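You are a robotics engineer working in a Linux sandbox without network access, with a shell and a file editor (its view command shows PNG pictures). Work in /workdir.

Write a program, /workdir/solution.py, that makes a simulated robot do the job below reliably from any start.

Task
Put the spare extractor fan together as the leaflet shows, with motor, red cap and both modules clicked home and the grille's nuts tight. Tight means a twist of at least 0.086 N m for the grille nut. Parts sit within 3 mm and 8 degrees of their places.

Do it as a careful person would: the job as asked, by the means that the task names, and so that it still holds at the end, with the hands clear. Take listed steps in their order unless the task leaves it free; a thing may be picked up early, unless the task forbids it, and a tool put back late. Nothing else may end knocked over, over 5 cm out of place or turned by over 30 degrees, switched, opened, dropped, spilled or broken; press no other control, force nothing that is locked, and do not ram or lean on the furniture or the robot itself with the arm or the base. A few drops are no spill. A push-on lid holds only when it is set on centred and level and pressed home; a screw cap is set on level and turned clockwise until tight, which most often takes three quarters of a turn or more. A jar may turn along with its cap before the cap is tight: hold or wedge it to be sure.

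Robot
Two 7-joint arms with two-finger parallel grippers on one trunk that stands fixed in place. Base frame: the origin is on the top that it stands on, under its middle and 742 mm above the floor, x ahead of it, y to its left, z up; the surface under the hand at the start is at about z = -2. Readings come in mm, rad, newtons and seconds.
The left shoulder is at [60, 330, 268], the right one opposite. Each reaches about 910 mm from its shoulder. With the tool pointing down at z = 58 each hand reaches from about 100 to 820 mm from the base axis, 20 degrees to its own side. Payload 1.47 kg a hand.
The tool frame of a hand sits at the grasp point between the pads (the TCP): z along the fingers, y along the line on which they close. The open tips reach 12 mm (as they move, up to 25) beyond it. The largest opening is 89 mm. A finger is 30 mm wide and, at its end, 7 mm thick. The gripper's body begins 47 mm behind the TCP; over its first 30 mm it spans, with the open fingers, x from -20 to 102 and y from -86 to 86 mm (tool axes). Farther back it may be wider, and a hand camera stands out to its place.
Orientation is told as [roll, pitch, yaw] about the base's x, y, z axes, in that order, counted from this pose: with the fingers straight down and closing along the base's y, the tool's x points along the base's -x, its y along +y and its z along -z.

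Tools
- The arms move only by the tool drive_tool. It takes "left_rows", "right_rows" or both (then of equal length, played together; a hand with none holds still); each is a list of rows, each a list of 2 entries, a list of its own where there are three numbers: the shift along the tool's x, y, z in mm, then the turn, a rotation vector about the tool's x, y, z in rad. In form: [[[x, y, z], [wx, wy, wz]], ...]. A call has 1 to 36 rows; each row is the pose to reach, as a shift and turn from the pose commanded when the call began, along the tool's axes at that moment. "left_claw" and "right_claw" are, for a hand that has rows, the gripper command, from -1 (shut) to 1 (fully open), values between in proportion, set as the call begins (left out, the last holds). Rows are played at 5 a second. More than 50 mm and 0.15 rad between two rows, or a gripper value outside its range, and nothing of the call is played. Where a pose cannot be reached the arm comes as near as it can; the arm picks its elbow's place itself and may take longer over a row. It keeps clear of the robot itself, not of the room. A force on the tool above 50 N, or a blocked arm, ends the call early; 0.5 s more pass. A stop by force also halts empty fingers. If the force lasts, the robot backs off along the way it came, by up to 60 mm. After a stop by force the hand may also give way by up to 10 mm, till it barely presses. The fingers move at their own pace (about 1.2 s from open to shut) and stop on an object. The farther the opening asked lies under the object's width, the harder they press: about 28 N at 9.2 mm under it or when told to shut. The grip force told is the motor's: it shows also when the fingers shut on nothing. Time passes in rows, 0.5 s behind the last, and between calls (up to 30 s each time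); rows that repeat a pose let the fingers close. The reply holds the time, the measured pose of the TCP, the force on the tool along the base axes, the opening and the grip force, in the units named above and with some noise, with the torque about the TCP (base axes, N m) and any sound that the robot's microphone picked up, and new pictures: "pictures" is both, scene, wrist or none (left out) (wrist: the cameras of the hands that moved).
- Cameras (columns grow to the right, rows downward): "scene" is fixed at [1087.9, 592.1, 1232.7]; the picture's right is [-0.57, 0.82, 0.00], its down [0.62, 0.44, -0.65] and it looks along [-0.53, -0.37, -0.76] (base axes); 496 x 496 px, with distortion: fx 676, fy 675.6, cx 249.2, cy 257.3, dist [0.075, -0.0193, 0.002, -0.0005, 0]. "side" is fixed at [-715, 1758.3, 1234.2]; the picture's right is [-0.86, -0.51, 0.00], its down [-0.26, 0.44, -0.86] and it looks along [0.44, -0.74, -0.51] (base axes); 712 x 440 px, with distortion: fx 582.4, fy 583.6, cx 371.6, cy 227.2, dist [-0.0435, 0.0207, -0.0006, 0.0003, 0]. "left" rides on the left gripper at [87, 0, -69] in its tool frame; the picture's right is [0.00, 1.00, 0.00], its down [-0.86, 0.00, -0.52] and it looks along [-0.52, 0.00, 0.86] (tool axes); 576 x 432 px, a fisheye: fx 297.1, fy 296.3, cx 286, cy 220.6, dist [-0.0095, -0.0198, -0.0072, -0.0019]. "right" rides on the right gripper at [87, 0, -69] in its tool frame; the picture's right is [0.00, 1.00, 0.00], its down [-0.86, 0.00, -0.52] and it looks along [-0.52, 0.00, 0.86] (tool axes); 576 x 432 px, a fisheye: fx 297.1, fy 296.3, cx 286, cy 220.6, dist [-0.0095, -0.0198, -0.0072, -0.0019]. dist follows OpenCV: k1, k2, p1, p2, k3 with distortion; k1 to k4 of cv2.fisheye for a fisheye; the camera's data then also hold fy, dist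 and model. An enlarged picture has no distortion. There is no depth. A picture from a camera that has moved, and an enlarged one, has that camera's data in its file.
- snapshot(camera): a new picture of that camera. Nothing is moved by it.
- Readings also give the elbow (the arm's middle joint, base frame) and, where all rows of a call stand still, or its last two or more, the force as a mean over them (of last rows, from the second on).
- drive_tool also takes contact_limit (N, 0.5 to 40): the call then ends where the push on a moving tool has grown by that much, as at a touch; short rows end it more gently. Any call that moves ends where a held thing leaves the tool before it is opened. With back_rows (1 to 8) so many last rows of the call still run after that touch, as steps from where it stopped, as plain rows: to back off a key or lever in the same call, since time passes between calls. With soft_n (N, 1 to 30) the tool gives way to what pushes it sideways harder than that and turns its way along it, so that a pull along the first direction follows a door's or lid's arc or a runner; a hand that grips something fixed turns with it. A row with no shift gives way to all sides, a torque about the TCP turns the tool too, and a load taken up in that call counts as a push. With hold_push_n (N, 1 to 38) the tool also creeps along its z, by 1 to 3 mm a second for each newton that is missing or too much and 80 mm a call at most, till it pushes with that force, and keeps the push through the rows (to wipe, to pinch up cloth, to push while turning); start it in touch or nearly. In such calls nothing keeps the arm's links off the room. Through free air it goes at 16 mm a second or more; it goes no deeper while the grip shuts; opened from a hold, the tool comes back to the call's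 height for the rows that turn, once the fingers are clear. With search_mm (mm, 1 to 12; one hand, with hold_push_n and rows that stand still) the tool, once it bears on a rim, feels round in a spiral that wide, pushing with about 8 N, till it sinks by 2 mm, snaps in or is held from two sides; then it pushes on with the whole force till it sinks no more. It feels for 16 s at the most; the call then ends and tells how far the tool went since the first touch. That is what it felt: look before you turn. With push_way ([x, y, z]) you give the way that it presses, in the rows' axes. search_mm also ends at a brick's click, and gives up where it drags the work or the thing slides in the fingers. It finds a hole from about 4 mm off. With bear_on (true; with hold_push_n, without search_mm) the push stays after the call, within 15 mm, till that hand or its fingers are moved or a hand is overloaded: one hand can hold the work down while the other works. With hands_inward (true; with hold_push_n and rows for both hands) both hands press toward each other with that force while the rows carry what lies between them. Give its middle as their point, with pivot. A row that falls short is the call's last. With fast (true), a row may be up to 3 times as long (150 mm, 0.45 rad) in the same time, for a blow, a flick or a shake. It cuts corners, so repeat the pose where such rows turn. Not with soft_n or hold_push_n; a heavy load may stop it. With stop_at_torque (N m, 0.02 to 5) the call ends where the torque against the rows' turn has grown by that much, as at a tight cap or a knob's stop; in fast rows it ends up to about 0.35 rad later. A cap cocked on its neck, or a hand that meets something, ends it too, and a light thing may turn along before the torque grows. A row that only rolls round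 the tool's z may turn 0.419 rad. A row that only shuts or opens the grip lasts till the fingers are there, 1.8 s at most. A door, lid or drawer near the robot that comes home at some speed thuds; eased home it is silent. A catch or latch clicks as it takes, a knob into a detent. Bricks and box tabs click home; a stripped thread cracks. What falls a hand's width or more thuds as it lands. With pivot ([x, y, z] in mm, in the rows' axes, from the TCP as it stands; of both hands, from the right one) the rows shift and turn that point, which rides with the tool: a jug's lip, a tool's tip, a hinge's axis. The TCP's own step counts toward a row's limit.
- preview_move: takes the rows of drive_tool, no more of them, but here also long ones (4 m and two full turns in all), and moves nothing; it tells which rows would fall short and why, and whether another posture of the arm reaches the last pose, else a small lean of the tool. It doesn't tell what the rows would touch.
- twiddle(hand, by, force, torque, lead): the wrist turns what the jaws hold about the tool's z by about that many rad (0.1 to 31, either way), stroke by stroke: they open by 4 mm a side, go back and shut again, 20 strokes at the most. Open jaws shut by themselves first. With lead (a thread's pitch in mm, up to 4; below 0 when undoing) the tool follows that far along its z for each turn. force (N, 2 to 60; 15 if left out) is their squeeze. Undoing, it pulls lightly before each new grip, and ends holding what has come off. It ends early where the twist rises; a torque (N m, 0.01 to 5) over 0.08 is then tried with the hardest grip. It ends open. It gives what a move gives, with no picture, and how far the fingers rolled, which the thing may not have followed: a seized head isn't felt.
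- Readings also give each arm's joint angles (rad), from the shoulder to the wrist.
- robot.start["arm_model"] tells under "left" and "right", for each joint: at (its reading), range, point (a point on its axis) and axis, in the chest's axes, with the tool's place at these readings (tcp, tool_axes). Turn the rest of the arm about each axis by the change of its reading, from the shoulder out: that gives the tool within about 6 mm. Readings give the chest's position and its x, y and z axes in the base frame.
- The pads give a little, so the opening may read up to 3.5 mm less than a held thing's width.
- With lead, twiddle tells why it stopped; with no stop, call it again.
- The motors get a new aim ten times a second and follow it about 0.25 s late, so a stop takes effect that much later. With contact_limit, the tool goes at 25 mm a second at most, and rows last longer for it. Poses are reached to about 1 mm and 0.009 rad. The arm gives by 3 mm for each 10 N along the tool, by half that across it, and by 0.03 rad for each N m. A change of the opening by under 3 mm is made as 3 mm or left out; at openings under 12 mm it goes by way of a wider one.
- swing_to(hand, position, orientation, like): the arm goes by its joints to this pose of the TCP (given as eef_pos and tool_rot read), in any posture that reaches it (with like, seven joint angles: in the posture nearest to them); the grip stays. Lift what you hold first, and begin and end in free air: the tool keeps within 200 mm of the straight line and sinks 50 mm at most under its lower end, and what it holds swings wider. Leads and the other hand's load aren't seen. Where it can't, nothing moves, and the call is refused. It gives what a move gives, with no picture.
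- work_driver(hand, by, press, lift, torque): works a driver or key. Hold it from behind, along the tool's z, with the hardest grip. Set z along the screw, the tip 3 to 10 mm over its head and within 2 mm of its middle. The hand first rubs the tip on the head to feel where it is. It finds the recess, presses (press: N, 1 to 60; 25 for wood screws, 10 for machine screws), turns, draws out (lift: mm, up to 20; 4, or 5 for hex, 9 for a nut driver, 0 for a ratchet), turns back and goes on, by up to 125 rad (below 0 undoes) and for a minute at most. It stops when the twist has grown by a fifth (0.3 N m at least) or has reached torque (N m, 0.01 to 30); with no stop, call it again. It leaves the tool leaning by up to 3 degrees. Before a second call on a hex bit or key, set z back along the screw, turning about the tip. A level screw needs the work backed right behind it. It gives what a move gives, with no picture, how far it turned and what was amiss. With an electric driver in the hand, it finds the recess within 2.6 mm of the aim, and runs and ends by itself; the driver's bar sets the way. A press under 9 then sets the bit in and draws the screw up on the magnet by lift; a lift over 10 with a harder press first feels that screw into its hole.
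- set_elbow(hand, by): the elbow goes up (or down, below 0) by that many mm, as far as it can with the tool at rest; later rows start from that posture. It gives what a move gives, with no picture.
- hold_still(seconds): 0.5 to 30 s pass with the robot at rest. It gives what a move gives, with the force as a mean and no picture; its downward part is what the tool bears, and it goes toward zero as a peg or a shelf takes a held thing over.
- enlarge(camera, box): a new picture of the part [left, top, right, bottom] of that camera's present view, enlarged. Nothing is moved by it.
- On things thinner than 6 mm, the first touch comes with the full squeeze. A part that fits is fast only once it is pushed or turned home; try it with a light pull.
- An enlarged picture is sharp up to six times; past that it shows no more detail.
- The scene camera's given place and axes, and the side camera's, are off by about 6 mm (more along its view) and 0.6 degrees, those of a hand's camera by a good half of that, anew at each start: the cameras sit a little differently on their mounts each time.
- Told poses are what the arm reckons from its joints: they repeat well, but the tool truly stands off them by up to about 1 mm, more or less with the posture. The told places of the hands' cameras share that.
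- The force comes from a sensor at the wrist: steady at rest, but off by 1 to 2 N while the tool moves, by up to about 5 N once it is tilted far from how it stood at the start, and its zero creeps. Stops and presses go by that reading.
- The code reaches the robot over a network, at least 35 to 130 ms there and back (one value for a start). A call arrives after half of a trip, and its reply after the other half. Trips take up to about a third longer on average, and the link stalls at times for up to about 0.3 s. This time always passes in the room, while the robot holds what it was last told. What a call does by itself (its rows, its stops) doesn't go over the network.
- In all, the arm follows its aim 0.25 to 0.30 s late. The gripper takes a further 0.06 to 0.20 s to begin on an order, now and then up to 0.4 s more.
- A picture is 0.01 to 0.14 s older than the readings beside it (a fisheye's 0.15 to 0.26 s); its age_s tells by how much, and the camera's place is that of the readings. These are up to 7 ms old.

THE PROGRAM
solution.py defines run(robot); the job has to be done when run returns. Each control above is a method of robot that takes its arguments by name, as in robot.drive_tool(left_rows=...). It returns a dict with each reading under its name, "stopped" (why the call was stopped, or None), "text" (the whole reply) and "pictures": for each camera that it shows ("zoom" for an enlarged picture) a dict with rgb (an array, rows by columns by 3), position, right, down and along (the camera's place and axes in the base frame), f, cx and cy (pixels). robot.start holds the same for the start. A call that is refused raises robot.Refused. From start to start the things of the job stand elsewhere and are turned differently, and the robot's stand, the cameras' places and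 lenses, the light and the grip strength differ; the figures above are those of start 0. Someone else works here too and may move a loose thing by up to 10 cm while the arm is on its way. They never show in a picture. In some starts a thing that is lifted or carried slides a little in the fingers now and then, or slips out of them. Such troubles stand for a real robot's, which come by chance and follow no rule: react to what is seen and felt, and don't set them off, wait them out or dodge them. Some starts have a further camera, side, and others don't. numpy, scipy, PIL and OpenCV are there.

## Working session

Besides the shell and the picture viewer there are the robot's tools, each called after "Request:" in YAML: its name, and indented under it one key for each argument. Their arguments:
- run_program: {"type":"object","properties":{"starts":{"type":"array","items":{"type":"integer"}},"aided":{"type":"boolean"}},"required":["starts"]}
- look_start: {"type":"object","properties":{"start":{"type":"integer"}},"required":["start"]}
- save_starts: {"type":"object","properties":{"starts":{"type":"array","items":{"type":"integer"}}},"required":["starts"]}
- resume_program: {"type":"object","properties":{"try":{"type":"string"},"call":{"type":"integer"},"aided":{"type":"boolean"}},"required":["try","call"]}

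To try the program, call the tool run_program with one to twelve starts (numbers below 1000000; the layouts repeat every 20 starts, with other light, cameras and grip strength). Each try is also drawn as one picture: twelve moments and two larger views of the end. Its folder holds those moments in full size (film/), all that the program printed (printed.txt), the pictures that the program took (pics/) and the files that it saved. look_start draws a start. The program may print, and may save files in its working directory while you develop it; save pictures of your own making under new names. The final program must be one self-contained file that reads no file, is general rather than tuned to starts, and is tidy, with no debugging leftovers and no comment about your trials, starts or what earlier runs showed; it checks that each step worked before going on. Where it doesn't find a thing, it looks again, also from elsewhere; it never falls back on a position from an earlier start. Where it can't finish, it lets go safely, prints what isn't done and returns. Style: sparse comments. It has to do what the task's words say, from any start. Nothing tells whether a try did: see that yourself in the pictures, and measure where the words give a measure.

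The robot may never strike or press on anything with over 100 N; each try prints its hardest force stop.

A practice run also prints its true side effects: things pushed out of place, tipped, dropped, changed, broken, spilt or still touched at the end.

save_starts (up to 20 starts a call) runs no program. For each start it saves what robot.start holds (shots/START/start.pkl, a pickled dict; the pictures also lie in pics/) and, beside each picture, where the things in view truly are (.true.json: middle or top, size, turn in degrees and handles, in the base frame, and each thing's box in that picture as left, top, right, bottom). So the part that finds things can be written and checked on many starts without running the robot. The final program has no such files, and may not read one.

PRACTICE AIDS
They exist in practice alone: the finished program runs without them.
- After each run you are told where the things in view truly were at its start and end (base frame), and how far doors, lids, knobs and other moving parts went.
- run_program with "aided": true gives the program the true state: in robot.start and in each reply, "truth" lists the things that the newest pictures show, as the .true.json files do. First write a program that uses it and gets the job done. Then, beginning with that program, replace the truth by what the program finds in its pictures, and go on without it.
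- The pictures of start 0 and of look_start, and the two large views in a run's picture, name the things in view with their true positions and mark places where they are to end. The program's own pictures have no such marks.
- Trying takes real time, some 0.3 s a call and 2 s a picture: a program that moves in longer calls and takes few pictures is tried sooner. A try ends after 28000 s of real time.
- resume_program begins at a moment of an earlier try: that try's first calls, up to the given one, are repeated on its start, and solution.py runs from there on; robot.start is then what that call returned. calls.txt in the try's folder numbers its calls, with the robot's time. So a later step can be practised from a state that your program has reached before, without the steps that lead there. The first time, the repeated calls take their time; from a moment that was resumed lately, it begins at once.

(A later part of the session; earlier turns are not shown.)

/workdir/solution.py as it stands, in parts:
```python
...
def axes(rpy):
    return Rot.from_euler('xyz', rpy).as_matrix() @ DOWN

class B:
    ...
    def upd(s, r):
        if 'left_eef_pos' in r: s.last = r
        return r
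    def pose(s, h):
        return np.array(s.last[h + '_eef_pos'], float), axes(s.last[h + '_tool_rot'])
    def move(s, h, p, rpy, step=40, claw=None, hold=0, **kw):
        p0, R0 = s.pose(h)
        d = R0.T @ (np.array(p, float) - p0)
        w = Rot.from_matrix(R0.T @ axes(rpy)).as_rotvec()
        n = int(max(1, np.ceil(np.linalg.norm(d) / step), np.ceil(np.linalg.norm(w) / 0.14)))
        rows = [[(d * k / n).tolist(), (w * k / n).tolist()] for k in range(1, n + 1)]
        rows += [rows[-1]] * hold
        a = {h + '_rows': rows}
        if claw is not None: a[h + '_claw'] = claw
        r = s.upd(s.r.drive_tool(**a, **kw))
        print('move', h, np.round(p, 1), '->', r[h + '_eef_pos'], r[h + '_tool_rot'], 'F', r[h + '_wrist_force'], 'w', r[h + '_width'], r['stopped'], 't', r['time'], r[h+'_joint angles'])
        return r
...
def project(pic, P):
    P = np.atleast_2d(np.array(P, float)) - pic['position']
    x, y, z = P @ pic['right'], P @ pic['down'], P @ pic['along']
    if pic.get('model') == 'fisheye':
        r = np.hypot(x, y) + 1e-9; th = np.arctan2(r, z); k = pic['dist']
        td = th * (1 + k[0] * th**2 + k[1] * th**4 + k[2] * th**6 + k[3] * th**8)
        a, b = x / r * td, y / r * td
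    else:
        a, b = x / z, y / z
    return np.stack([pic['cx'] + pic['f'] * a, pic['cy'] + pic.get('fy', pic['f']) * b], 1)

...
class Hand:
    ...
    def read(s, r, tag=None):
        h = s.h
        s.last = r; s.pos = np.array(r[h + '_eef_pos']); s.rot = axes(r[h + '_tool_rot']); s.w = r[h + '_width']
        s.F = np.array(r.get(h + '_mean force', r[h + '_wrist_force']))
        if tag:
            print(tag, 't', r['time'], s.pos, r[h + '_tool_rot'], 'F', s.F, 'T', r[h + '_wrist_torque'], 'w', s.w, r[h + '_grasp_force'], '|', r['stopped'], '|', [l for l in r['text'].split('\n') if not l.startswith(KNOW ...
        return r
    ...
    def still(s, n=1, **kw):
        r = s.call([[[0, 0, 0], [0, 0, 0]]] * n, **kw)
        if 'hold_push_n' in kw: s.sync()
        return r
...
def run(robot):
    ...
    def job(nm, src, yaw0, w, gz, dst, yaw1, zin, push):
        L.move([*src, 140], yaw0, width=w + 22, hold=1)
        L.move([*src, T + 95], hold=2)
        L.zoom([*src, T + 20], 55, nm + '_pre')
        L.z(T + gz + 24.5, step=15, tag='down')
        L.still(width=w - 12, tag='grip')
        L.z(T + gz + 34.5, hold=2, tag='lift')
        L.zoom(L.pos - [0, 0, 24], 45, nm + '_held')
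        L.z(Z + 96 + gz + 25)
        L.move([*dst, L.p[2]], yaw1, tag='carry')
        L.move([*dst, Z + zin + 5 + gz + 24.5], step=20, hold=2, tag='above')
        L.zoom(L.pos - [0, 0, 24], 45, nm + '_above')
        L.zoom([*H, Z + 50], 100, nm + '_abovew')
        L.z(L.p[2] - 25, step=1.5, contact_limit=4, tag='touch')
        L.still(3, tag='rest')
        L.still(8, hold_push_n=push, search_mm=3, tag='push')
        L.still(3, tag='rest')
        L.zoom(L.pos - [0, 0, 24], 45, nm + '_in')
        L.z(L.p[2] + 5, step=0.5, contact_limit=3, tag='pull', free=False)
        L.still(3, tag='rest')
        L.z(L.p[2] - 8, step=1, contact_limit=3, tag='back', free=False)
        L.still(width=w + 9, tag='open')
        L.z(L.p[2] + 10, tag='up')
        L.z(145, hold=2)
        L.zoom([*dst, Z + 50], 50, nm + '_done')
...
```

View /workdir/v/a.png

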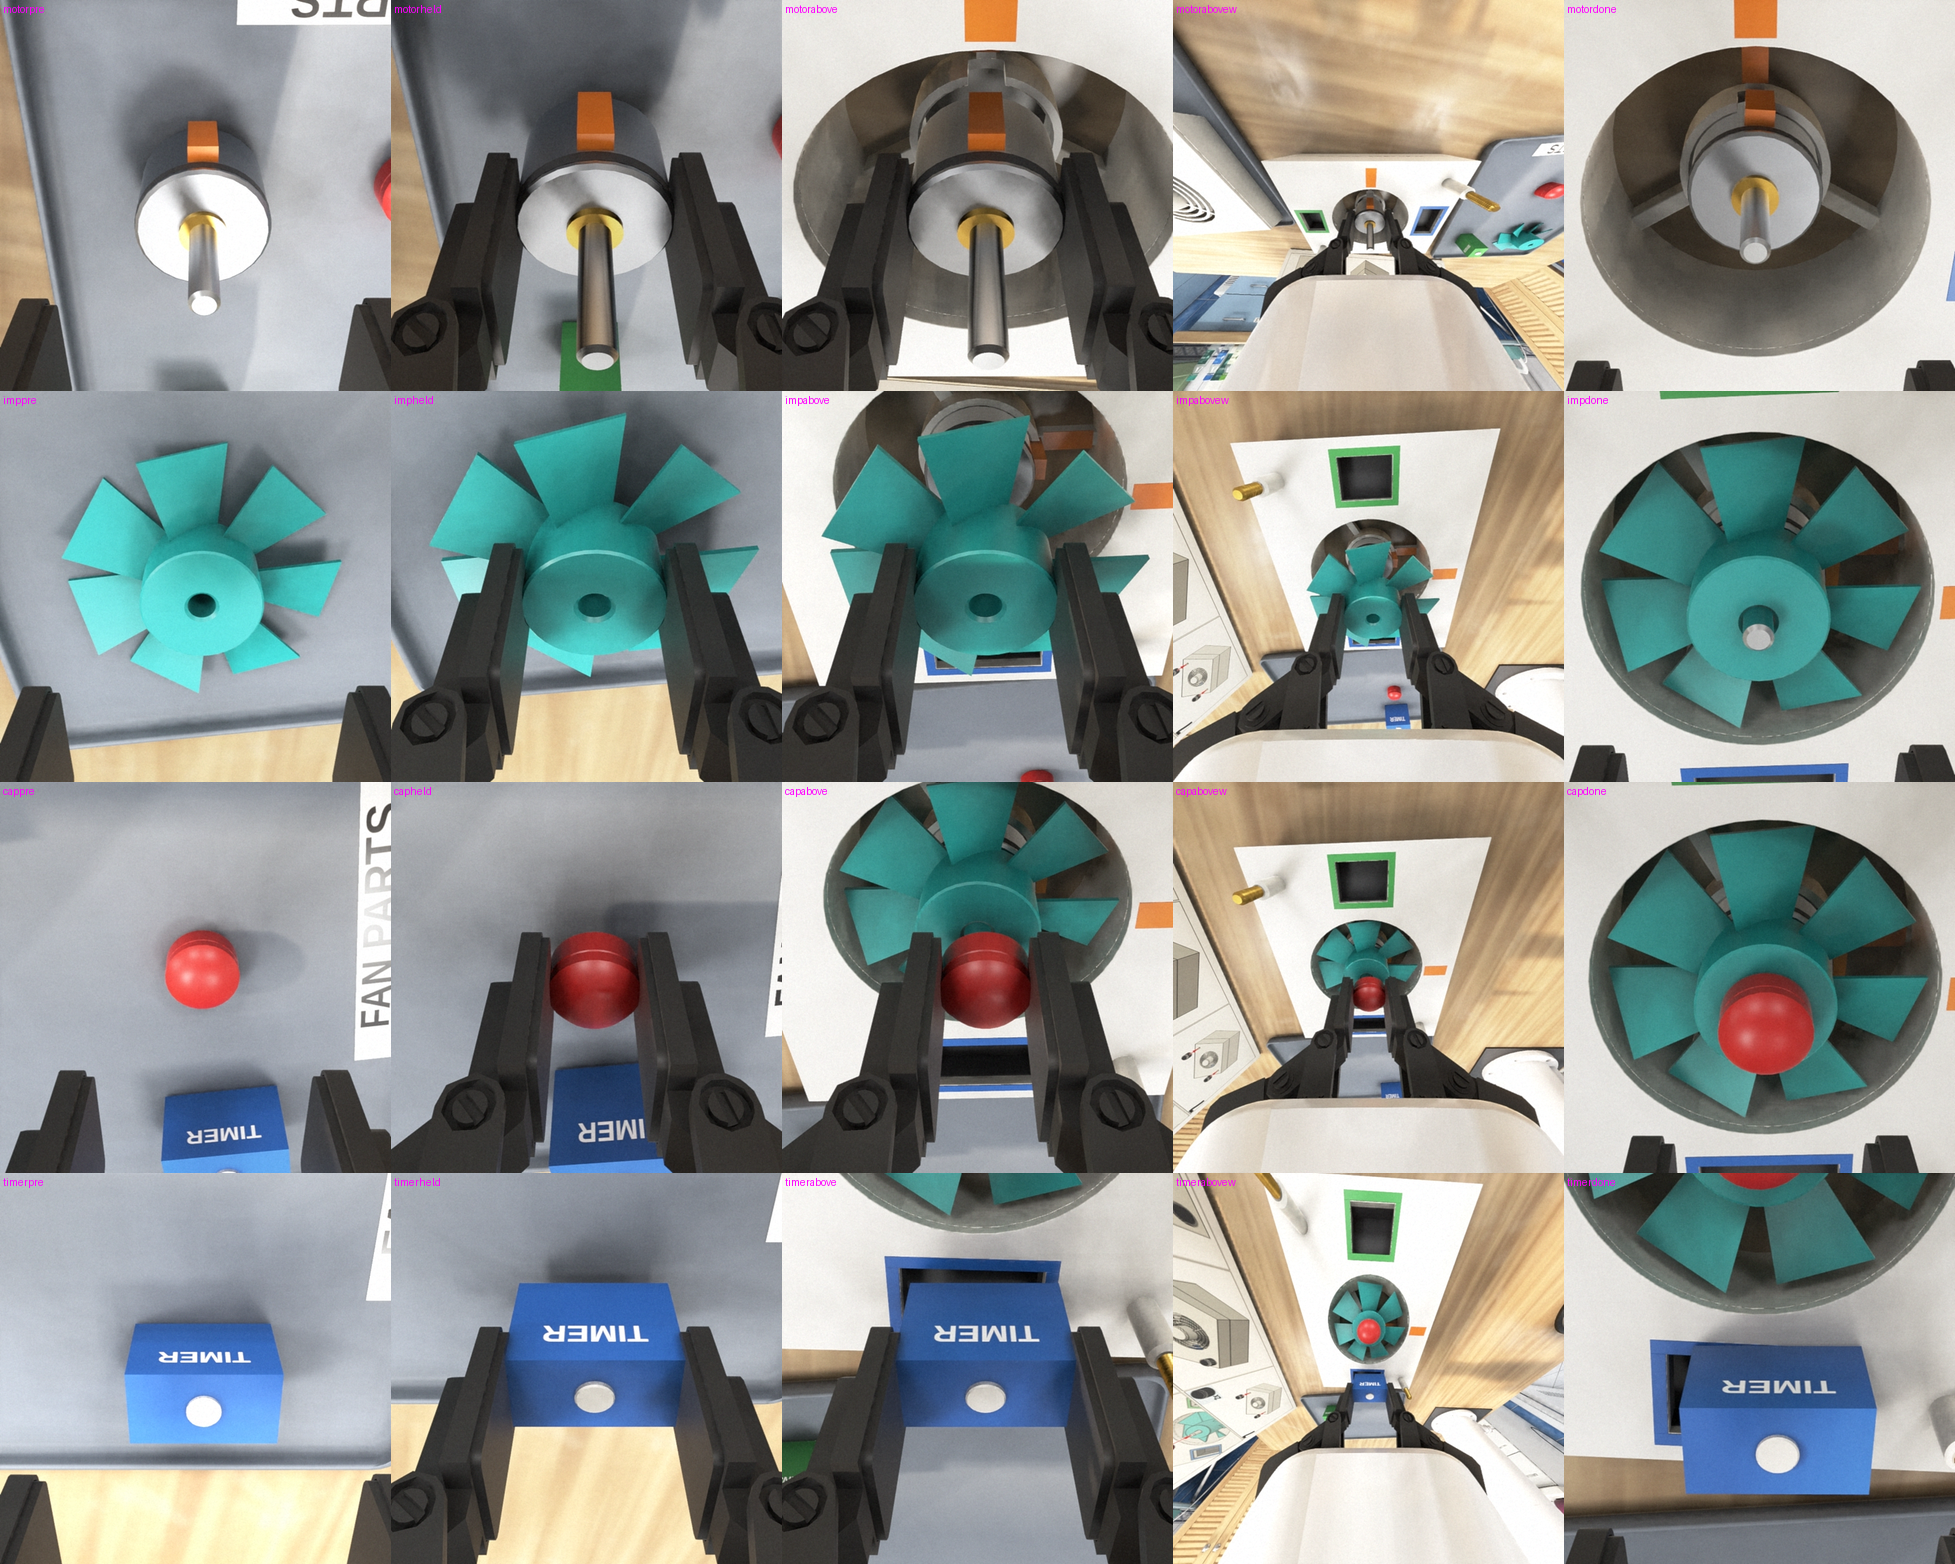

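```bash
cd /workdir; mkdir -p src; cat > src/a_geom.py <<'E'
"""Assemble the extractor fan: motor, impeller, cap, two modules, grille and two nuts.

Things are found by their colours, measured by fitting edge models to enlarged pictures of the
hand cameras, and put in place by touch. Lengths are in mm; a pose is a 4 x 4 matrix.
"""
from dataclasses import dataclass, field

import cv2
import numpy as np
from scipy.optimize import least_squares
from scipy.spatial import ConvexHull
from scipy.spatial.transform import Rotation

PI = np.pi
inv = np.linalg.inv
norm = np.linalg.norm


class Mishap(Exception):
    """A step went wrong and may be tried again."""


class GiveUp(Exception):
    """The job cannot go on."""


# ---------------------------------------------------------------- geometry

def frame(x=0, y=0, z=0, yaw=0, pitch=0, roll=0):
    pose = np.eye(4)
    pose[:3, :3] = Rotation.from_euler('xyz', [roll, pitch, yaw]).as_matrix()
    pose[:3, 3] = x, y, z
    return pose


FINGERS_DOWN = frame(pitch=PI)


def apply(pose, points):
    return np.asarray(points, float) @ pose[:3, :3].T + pose[:3, 3]


def wrap(angle, period=2 * PI):
    return (angle + period / 2) % period - period / 2


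def yaw_of(pose):
    return np.arctan2(pose[1, 0], pose[0, 0])


def tilt_of(pose):
    return np.arccos(np.clip(pose[2, 2], -1, 1))


def nudged(pose, change, axes=np.eye(3)):
    """The pose shifted by change[:3] and turned about its origin by change[3:], in these axes."""
    out = pose.copy()
    out[:3, :3] = Rotation.from_rotvec(axes @ change[3:]).as_matrix() @ pose[:3, :3]
    out[:3, 3] += axes @ change[:3]
    return out


def gap(a, b):
    return norm(a[:2, 3] - b[:2, 3])


def ring(r, z, x=0, y=0, n=40):
    """Edge points of a circle, each with its tangent."""
    a = np.linspace(0, 2 * PI, n, endpoint=False)
    return np.c_[x + r * np.cos(a), y + r * np.sin(a), z + 0 * a, -np.sin(a), np.cos(a), 0 * a]


def line(a, b, n):
    way = np.subtract(b, a)
    return np.c_[a + np.linspace(0.1, 0.9, n)[:, None] * way, np.tile(way / norm(way), (n, 1))]


def corners(a, b, z, x=0, y=0):
    return np.array([[x + i * a / 2, y + j * b / 2, z] for i, j in ((-1, -1), (1, -1), (1, 1), (-1, 1))])


def outline(a, b, z, x=0, y=0, n=10):
    c = corners(a, b, z, x, y)
    return np.vstack([line(c[i - 1], c[i], n) for i in range(4)])


def box_edges(a, b, z0, z1, x=0, y=0, n=10):
    uprights = [line(p, q, n) for p, q in zip(corners(a, b, z0, x, y), corners(a, b, z1, x, y))]
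    return np.vstack([outline(a, b, z0, x, y, n), outline(a, b, z1, x, y, n), *uprights])


def hull(*points):
    """A convex solid, given by its bounding planes."""
    return np.unique(ConvexHull(np.vstack([p[:, :3] for p in points])).equations.round(5), axis=0)


def box(a, b, z0, z1, x=0, y=0):
    return hull(corners(a, b, z0, x, y), corners(a, b, z1, x, y))


def drum(r, z0, z1, x=0, y=0):
    return hull(ring(r, z0, x, y, 24), ring(r, z1, x, y, 24))


def hidden(points, eye, solids, margin):
    """Which points lie behind one of the solids, grown by the margin, as seen from the eye."""
    out = np.zeros(len(points), bool)
    for planes in solids:
        slope = (eye - points) @ planes[:, :3].T + 1e-9
        t = (margin - points @ planes[:, :3].T - planes[:, 3]) / slope
        out |= np.where(slope < 0, t, 0).max(1).clip(0) < np.where(slope > 0, t, 1).min(1)
    return out


E
cat > src/b_models.py <<'E'
# ---------------------------------------------------------------- the fan's parts

TRAY = 4
DECK = 50
LID = 74
STUD_TIP = 90
STUDS = ((-55, 74), (55, -74))


@dataclass(eq=False)
class Shape:
    """A thing's looks, with its origin in the middle of its underside."""
    name: str
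    radius: float
    height: float
    period: float
    edges: list
    solids: list
    tubes: list = field(default_factory=list)

    def middle(self, pose):
        return apply(pose, [0, 0, self.height / 2])

    def seen_edges(self, pose, view):
        eye = apply(inv(pose), view.eye)
        edges = list(self.edges)
        for r, z0, z1 in self.tubes:
            if norm(eye[:2]) > 1.5 * r:
                for side in (-1, 1):
                    a = np.arctan2(eye[1], eye[0]) + side * np.arccos(r / norm(eye[:2]))
                    x, y = r * np.cos(a), r * np.sin(a)
                    edges.append(line([x, y, z0], [x, y, z1], int((z1 - z0) / 2.5)))
        edges = np.vstack(edges)
        edges = edges[~hidden(edges[:, :3], eye, self.solids, -0.15)]
        return edges[view.sees(apply(pose, edges[:, :3]))]


def module(name, length):
    return Shape(name, np.hypot(length, 24) / 2, 34, PI,
                 [box_edges(length, 24, 0, 33, n=12), ring(5, 33.8, n=16)], [box(length, 24, 0, 33)])


HOUSING = Shape('housing', 121, DECK, 2 * PI,
                [outline(150, 190, DECK, n=22), ring(48, DECK), outline(53, 33, DECK + 0.4, y=73),
                 outline(41, 33, DECK + 0.4, y=-73), outline(19, 10, DECK + 0.4, x=-59.5, n=5)],
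                [box(150, 190, 0, DECK)] + [drum(5, DECK, STUD_TIP, *s) for s in STUDS])
MOTOR = Shape('motor', 24, 62, 2 * PI,
              [ring(19.3, 0.5), ring(19, 30), ring(7, 32, n=24), ring(3.2, 62, n=12),
               box_edges(6, 8.8, 6, 24, x=-21.4, n=5)],
              [drum(20, 0.5, 29), drum(7, 29, 32), drum(4, 32, 61), box(6, 8.8, 6, 24, x=-21.4)],
              [(20, 1, 29), (4, 33, 61)])
IMPELLER = Shape('impeller', 45, 22, 0, [ring(18.9, 21.6), ring(4.7, 22, n=20)], [drum(19, 0, 22)])
CAP = Shape('cap', 12, 15.6, 0, [ring(12, 0), ring(12, 10)], [drum(12, 0, 10)], [(12, 0, 10)])
TIMER = module('timer module', 44)
SENSOR = module('damp sensor module', 32)
GRILLE = Shape('grille', 121, 44, PI,
               [outline(150, 190, 24, n=22), ring(49, 24)] + [ring(3.7, 24, *s, n=12) for s in STUDS],
               [box(150, 190, 0, 24), drum(20, 24, 44)])
NUT = Shape('nut', 13, 16, 0, [ring(12.6, 0), ring(12.6, 14.5)], [drum(12.6, 0, 14.5)], [(12.8, 0, 14)])


E
cat > src/c_view.py <<'E'
# ---------------------------------------------------------------- measuring in pictures

def camera_pose(picture):
    pose = np.eye(4)
    pose[:3] = np.column_stack([picture[k] for k in ('right', 'down', 'along', 'position')])
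    return pose


class View:
    """A picture, the pose of its camera and the solids (with their poses) that block the sight."""

    def __init__(self, picture, pose, blockers=()):
        self.picture, self.pose, self.blockers = picture, pose, list(blockers)
        self.rgb = picture['rgb']

    @property
    def eye(self):
        return self.pose[:3, 3]

    def project(self, points):
        pic = self.picture
        q = (np.atleast_2d(points) - self.eye) @ self.pose[:3, :3]
        if pic.get('model') == 'fisheye':
            r = np.hypot(q[:, 0], q[:, 1]) + 1e-9
            angle = np.minimum(np.arctan2(r, q[:, 2]), 1.3)
            scale = angle * np.polyval([*pic['dist'][::-1], 1], angle ** 2) / r
        else:
            scale = 1 / np.maximum(q[:, 2], 1)
        return q[:, :2] * scale[:, None] * [pic['f'], pic.get('fy', pic['f'])] + [pic['cx'], pic['cy']]

    def sees(self, points):
        uv, rays = self.project(points), points - self.eye
        seen = (uv > 5).all(1) & (uv < np.subtract(self.rgb.shape[1::-1], 6)).all(1)
        seen &= rays @ self.pose[:3, 2] > np.cos(1.0) * norm(rays, axis=1)
        for solids, pose in self.blockers:
            back = inv(pose)
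            seen[seen] = ~hidden(apply(back, points[seen]), apply(back, self.eye), solids, 0.6)
        return seen

    def pixels_per_mm(self, point):
        return self.picture['f'] / max((point - self.eye) @ self.pose[:3, 2], 20)

    def project_edges(self, edges, pose):
        """Pixels and pixel normals of a shape's edge points."""
        uv = self.project(apply(pose, edges[:, :3]))
        way = self.project(apply(pose, edges[:, :3] + 0.1 * edges[:, 3:])) - uv
        return uv, np.c_[-way[:, 1], way[:, 0]] / (norm(way, axis=1)[:, None] + 1e-9)

    def edge_maps(self, scale):
        """How clearly the shrunk picture shows an edge, for each of 12 normal directions."""
        small = cv2.resize(self.tones(), None, fx=scale, fy=scale, interpolation=cv2.INTER_AREA)
        gx, gy = cv2.Sobel(small, -1, 1, 0) / 4, cv2.Sobel(small, -1, 0, 1) / 4
        maps = np.array([norm(gx * np.cos(a) + gy * np.sin(a), axis=2) for a in np.arange(12) * PI / 12])
        maps = (maps - 1.2 * np.roll(maps, 6, 0)).clip(0)
        return (maps / (maps + 25)).astype(np.float32)

    def tones(self):
        # The root evens out the contrast of dark and bright things.
        return cv2.GaussianBlur(20 * np.sqrt(self.rgb.astype(np.float32) + 10), (0, 0), 0.8)

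    def nearest_edges(self, uv, normals, reach):
        """Sub-pixel edges along the normals, and whether each is a clear one."""
        steps = np.arange(-np.ceil(reach) - 2, np.ceil(reach) + 2.1, 0.5)
        tones, profile = self.tones(), 0
        for aside in (-3, -1.5, 0, 1.5, 3):
            start = uv + aside * normals[:, ::-1] * [-1, 1]
            at = (start[:, None] + steps[:, None] * normals[:, None]).astype(np.float32)
            profile = profile + cv2.remap(tones, at, None, cv2.INTER_LINEAR, borderMode=cv2.BORDER_REPLICATE) / 5
        rise, steps = norm(profile[:, 4:] - profile[:, :-4], axis=2), steps[3:-3]
        before, here, after = rise[:, :-2], rise[:, 1:-1], rise[:, 2:]
        merit = (here >= before) * (here > after) * here * np.exp(-(steps / reach) ** 2)
        best = np.arange(len(uv)), merit.argmax(1)
        a, b, c = before[best], here[best], after[best]
        offset = steps[best[1]] + 0.25 * np.clip((a - c) / (a - 2 * b + c - 1e-6), -1, 1)
        return uv + offset[:, None] * normals, (merit[best] > 0) & (b > 7)


def search(shape, view, poses, reach, cell, axes=np.eye(3)[:2]):
    """The best match among the poses, each shifted over a grid along two axes."""
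    middle = shape.middle(poses[0])
    scale = min(1, 1 / (cell * view.pixels_per_mm(middle)))
    maps = view.edge_maps(scale)
    maps[:, [0, -1]] = maps[:, :, [0, -1]] = 0
    steps = np.arange(-reach, reach + 0.01, cell)
    shifts = np.dstack(np.meshgrid(steps, steps)).reshape(-1, 2)
    best = 0, poses[0]
    for pose in poses:
        edges = shape.seen_edges(pose, view)
        if len(edges) < 15:
            continue
        uv, normals = view.project_edges(edges, pose)
        points = apply(pose, edges[:, :3])
        slopes = np.array([view.project(points + axis) - uv for axis in axes])
        at = ((uv + 0.5 + np.tensordot(shifts, slopes, 1)) * scale).astype(int)
        way = np.round(np.arctan2(normals[:, 1], normals[:, 0]) * 12 / PI).astype(int) % 12
        merit = maps[way, at[..., 1].clip(0, maps.shape[1] - 1), at[..., 0].clip(0, maps.shape[2] - 1)].mean(1)
        if merit.max() > best[0]:
            best = merit.max(), frame(*shifts[merit.argmax()] @ axes) @ pose
    return best[1]


def refine(shape, views, pose, spread, cell=1.0, axes=np.eye(3)):
    """Fit the pose to the edges in the views; also gives the share of the edges that match.

    spread tells how far each of the three shifts and three turns may be off.
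    """
    spread, change, share = np.array(spread, float), np.zeros(6), 0
    for reach in (2 * cell, cell, 0.6, 0.4):
        now, matches, total = nudged(pose, change * spread, axes), [], 0
        for view in views:
            edges = shape.seen_edges(now, view)
            if len(edges) < 15:
                return now, 0
            density = view.pixels_per_mm(shape.middle(now))
            uv, normals = view.project_edges(edges, now)
            found, clear = view.nearest_edges(uv, normals, max(2, reach * density))
            matches.append((view, edges[clear, :3], found[clear], normals[clear], max(1.2, 0.4 * density)))
            total += len(edges)

        def misfit(c):
            trial = nudged(pose, c * spread, axes)
            return np.concatenate([((v.project(apply(trial, p)) - uv) * n).sum(1) / unit
                                   for v, p, uv, n, unit in matches])

        for _ in range(4):
            error = misfit(change)
            slope = np.column_stack([(misfit(change + 1e-3 * e) - error) / 1e-3 for e in np.eye(6)])
            weighted = slope.T / (1 + (error / reach) ** 2)
            change = change - np.linalg.solve(weighted @ slope + np.eye(6), weighted @ error + change)
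        share = (abs(misfit(change)) < 1).sum() / total
    return nudged(pose, change * spread, axes), share


def turned(shape, pose, span, cell):
    """The pose turned about the upright through its middle, in steps over the span."""
    count = int(span * max(shape.radius, shape.height / 2) / cell / 1.5) // 2 * 2 + 1
    middle = frame(*shape.middle(pose))
    return [middle @ frame(yaw=span * (k - count // 2) / count) @ inv(middle) @ pose for k in range(count)]


E
cat > src/e_hand.py <<'E'
# ---------------------------------------------------------------- the hands

def tip_reach(opening):
    """How far the finger tips stand out beyond the TCP."""
    return np.sqrt(55 ** 2 - (opening / 2 - 9) ** 2) - 30.3


def gripper_solids(opening):
    tip, solids = tip_reach(opening), [box(64, 110, -150, -46)]
    for side in (-1, 1):
        solids += [box(30, 7, tip - 45, tip, y=side * (opening / 2 + 3.5)),
                   box(28, 13, tip - 45, tip - 9, y=side * (opening / 2 + 6.5)),
                   hull(corners(32, 18, tip - 37, y=side * (opening / 2 + 10)), corners(32, 70, -50, y=side * 48))]
    return solids


class Hand:
    """One arm with its camera. aim is the commanded x, y, z, yaw, pitch and roll."""

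    def __init__(self, robot, name):
        self.robot, self.name = robot, name
        self.side = 1 if name == 'left' else -1
        self.shoulder = np.array([60, 330 * self.side])
        self.sounds = []
        self.read(robot.start)
        self.aim = np.zeros(6)
        self.take_aim_from_reading()
        self.lens = robot.start['pictures'][name]
        self.mount = inv(self.tool) @ camera_pose(self.lens)
        self.mount_error = np.eye(4)

    def read(self, reply):
        self.reply = reply
        self.at = np.r_[reply[self.name + '_eef_pos'], reply[self.name + '_tool_rot'][::-1]]
        self.tool = frame(*self.at) @ FINGERS_DOWN
        self.opening = reply[self.name + '_width']
        self.force = np.array(reply.get(self.name + '_mean force', reply[self.name + '_wrist_force']))
        if reply.get('heard'):
            self.sounds.append(str(reply['heard']))
        return reply['stopped']

    def miss(self):
        off = self.at - self.aim
        return np.r_[off[:3], wrap(off[3:])]

    def take_aim_from_reading(self):
        self.aim, self.free_moves = self.aim + self.miss(), 0

    def drive(self, rows, opening=None, **options):
        if opening is not None:
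            options[self.name + '_claw'] = float(np.clip(opening / 44.5 - 1, -1, 1))
        return self.read(self.robot.drive_tool(**{self.name + '_rows': rows}, **options))

    def wrist_turn(self, xy, yaw):
        """How far the wrist stands from its stop, where the camera faces the shoulder."""
        way = xy - self.shoulder
        return self.side * (yaw - np.arctan2(way[1], way[0]))

    def aim_for(self, x, y, z, yaw, pitch=0, roll=0):
        """That aim, with the yaw wound so that the wrist stays within its range."""
        yaws = [w for w in wrap(yaw) + 2 * PI * np.arange(-2, 3) if -0.3 < self.wrist_turn([x, y], w) < 6.2]
        return np.array([x, y, z, min(yaws, key=lambda w: abs(w - self.aim[3])), pitch, roll])

    def go(self, *aims, step=40, settle=0, **options):
        """Move through the aims; gives the reason if the move was stopped."""
        path = [self.aim]
        for aim in aims:
            way = aim - path[-1]
            count = int(max(norm(way[:3]) / step, norm(way[3:]) / 0.13)) + 1
            path += list(np.linspace(path[-1], aim, count + 1)[1:])
        path = path[1:] + path[-1:] * settle
        for first in range(0, len(path), 36):
            back = inv(frame(*self.aim) @ FINGERS_DOWN)
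            moves = [back @ frame(*aim) @ FINGERS_DOWN for aim in path[first:first + 36]]
            rows = [[m[:3, 3].tolist(), Rotation.from_matrix(m[:3, :3]).as_rotvec().tolist()] for m in moves]
            stopped = self.drive(rows, **options)
            self.aim = path[first:first + 36][-1]
            if not stopped and (norm(self.miss()[:3]) > 6 or norm(self.miss()[3:]) > 0.06):
                stopped = 'out of reach'
            if stopped:
                self.take_aim_from_reading()
                return stopped
        if 'contact_limit' not in options:
            # Readings scatter round the commanded pose, so their running mean recovers it.
            self.free_moves += 1
            self.aim = self.aim + self.miss() / self.free_moves
        return None

    def at_height(self, z):
        return np.r_[self.aim[:2], z, self.aim[3:]]

    def stay(self, rows=1, **options):
        stopped = self.drive([[[0, 0, 0], [0, 0, 0]]] * rows, **options)
        if stopped or 'hold_push_n' in options:
            self.take_aim_from_reading()
        return stopped

    def view(self, picture):
        return View(picture, camera_pose(picture) @ self.mount_error, [(gripper_solids(self.opening), self.tool)])

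    def snapshot(self):
        return self.view(self.robot.snapshot(camera=self.name)['pictures'][self.name])

    def zoom(self, point, radius):
        """An enlarged picture of what lies within the radius round the point."""
        wide = View(self.lens, self.tool @ self.mount @ self.mount_error)
        half = np.clip(self.lens['f'] * np.arctan(radius / norm(point - wide.eye)), 24, 185)
        middle = np.clip(wide.project(point)[0], half, np.subtract(wide.rgb.shape[1::-1], half + 1))
        area = [int(v) for v in np.r_[middle - half, middle + half]]
        return self.view(self.robot.enlarge(camera=self.name, box=area)['pictures']['zoom'])


E
cat > src/devtail.py <<'E'


# ---- development only
import pickle as _pickle, time as _time
class _Recorder:
    def __init__(s, robot):
        s.robot, s.start, s.Refused, s.log = robot, robot.start, robot.Refused, []
    def __getattr__(s, name):
        def call(**kw):
            r = getattr(s.robot, name)(**kw)
            slim = dict(r); slim['pictures'] = {c: {k: v for k, v in p.items() if k != 'rgb'} for c, p in r.get('pictures', {}).items()}
            s.log.append((name, kw, slim))
            return r
        return call
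_run = run
def run(robot):
    global _REC
    _REC = _Recorder(robot); t0 = _time.time()
    try:
        _run(_REC)
    finally:
        st = dict(robot.start); st['pictures'] = {c: {k: v for k, v in p.items() if k != 'rgb'} for c, p in st.get('pictures', {}).items()}
        _pickle.dump((st, _REC.log), open('log.pkl', 'wb'))
        print('wall', round(_time.time() - t0), 'cpu', round(_time.process_time()))
E
cat src/a_geom.py src/b_models.py src/c_view.py src/e_hand.py > solution.py; cat >> solution.py <<'E'
def run(robot):
    T = {}
    for t in robot.start['truth']: T.setdefault(t['name'], t)
    H = T['spare fan housing']['centre']
    hands = [Hand(robot, 'left'), Hand(robot, 'right')]
    for h in hands:
        print(h.go(h.aim_for(320, 420 * h.side, 300, 0.8 * h.side)))
    for h in hands:
        s = h.side
        for y, yaw in ((300, 0.15), (130, 0)):
            print(h.go(h.aim_for(335, y * s, 300, yaw * s, 0.18), settle=2), h.reply[h.name + '_joint angles'])
            h.snapshot()
        for yaw, pitch, z in ((0.1, 0.4, 170), (1.3, 0, 170), (2.6, 0, 170)):
            print(h.go(h.aim_for(H[0] + 20 * np.cos(yaw), H[1] + 20 * s * np.sin(yaw), z, yaw * s, pitch), settle=3), h.reply[h.name + '_joint angles'])
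            h.zoom(np.array([H[0], H[1], 45]), 125)
        h.go(h.aim_for(320, 420 * h.side, 300, 0.8 * h.side))
E
cat src/devtail.py >> solution.py
```

```text
(no output)
```

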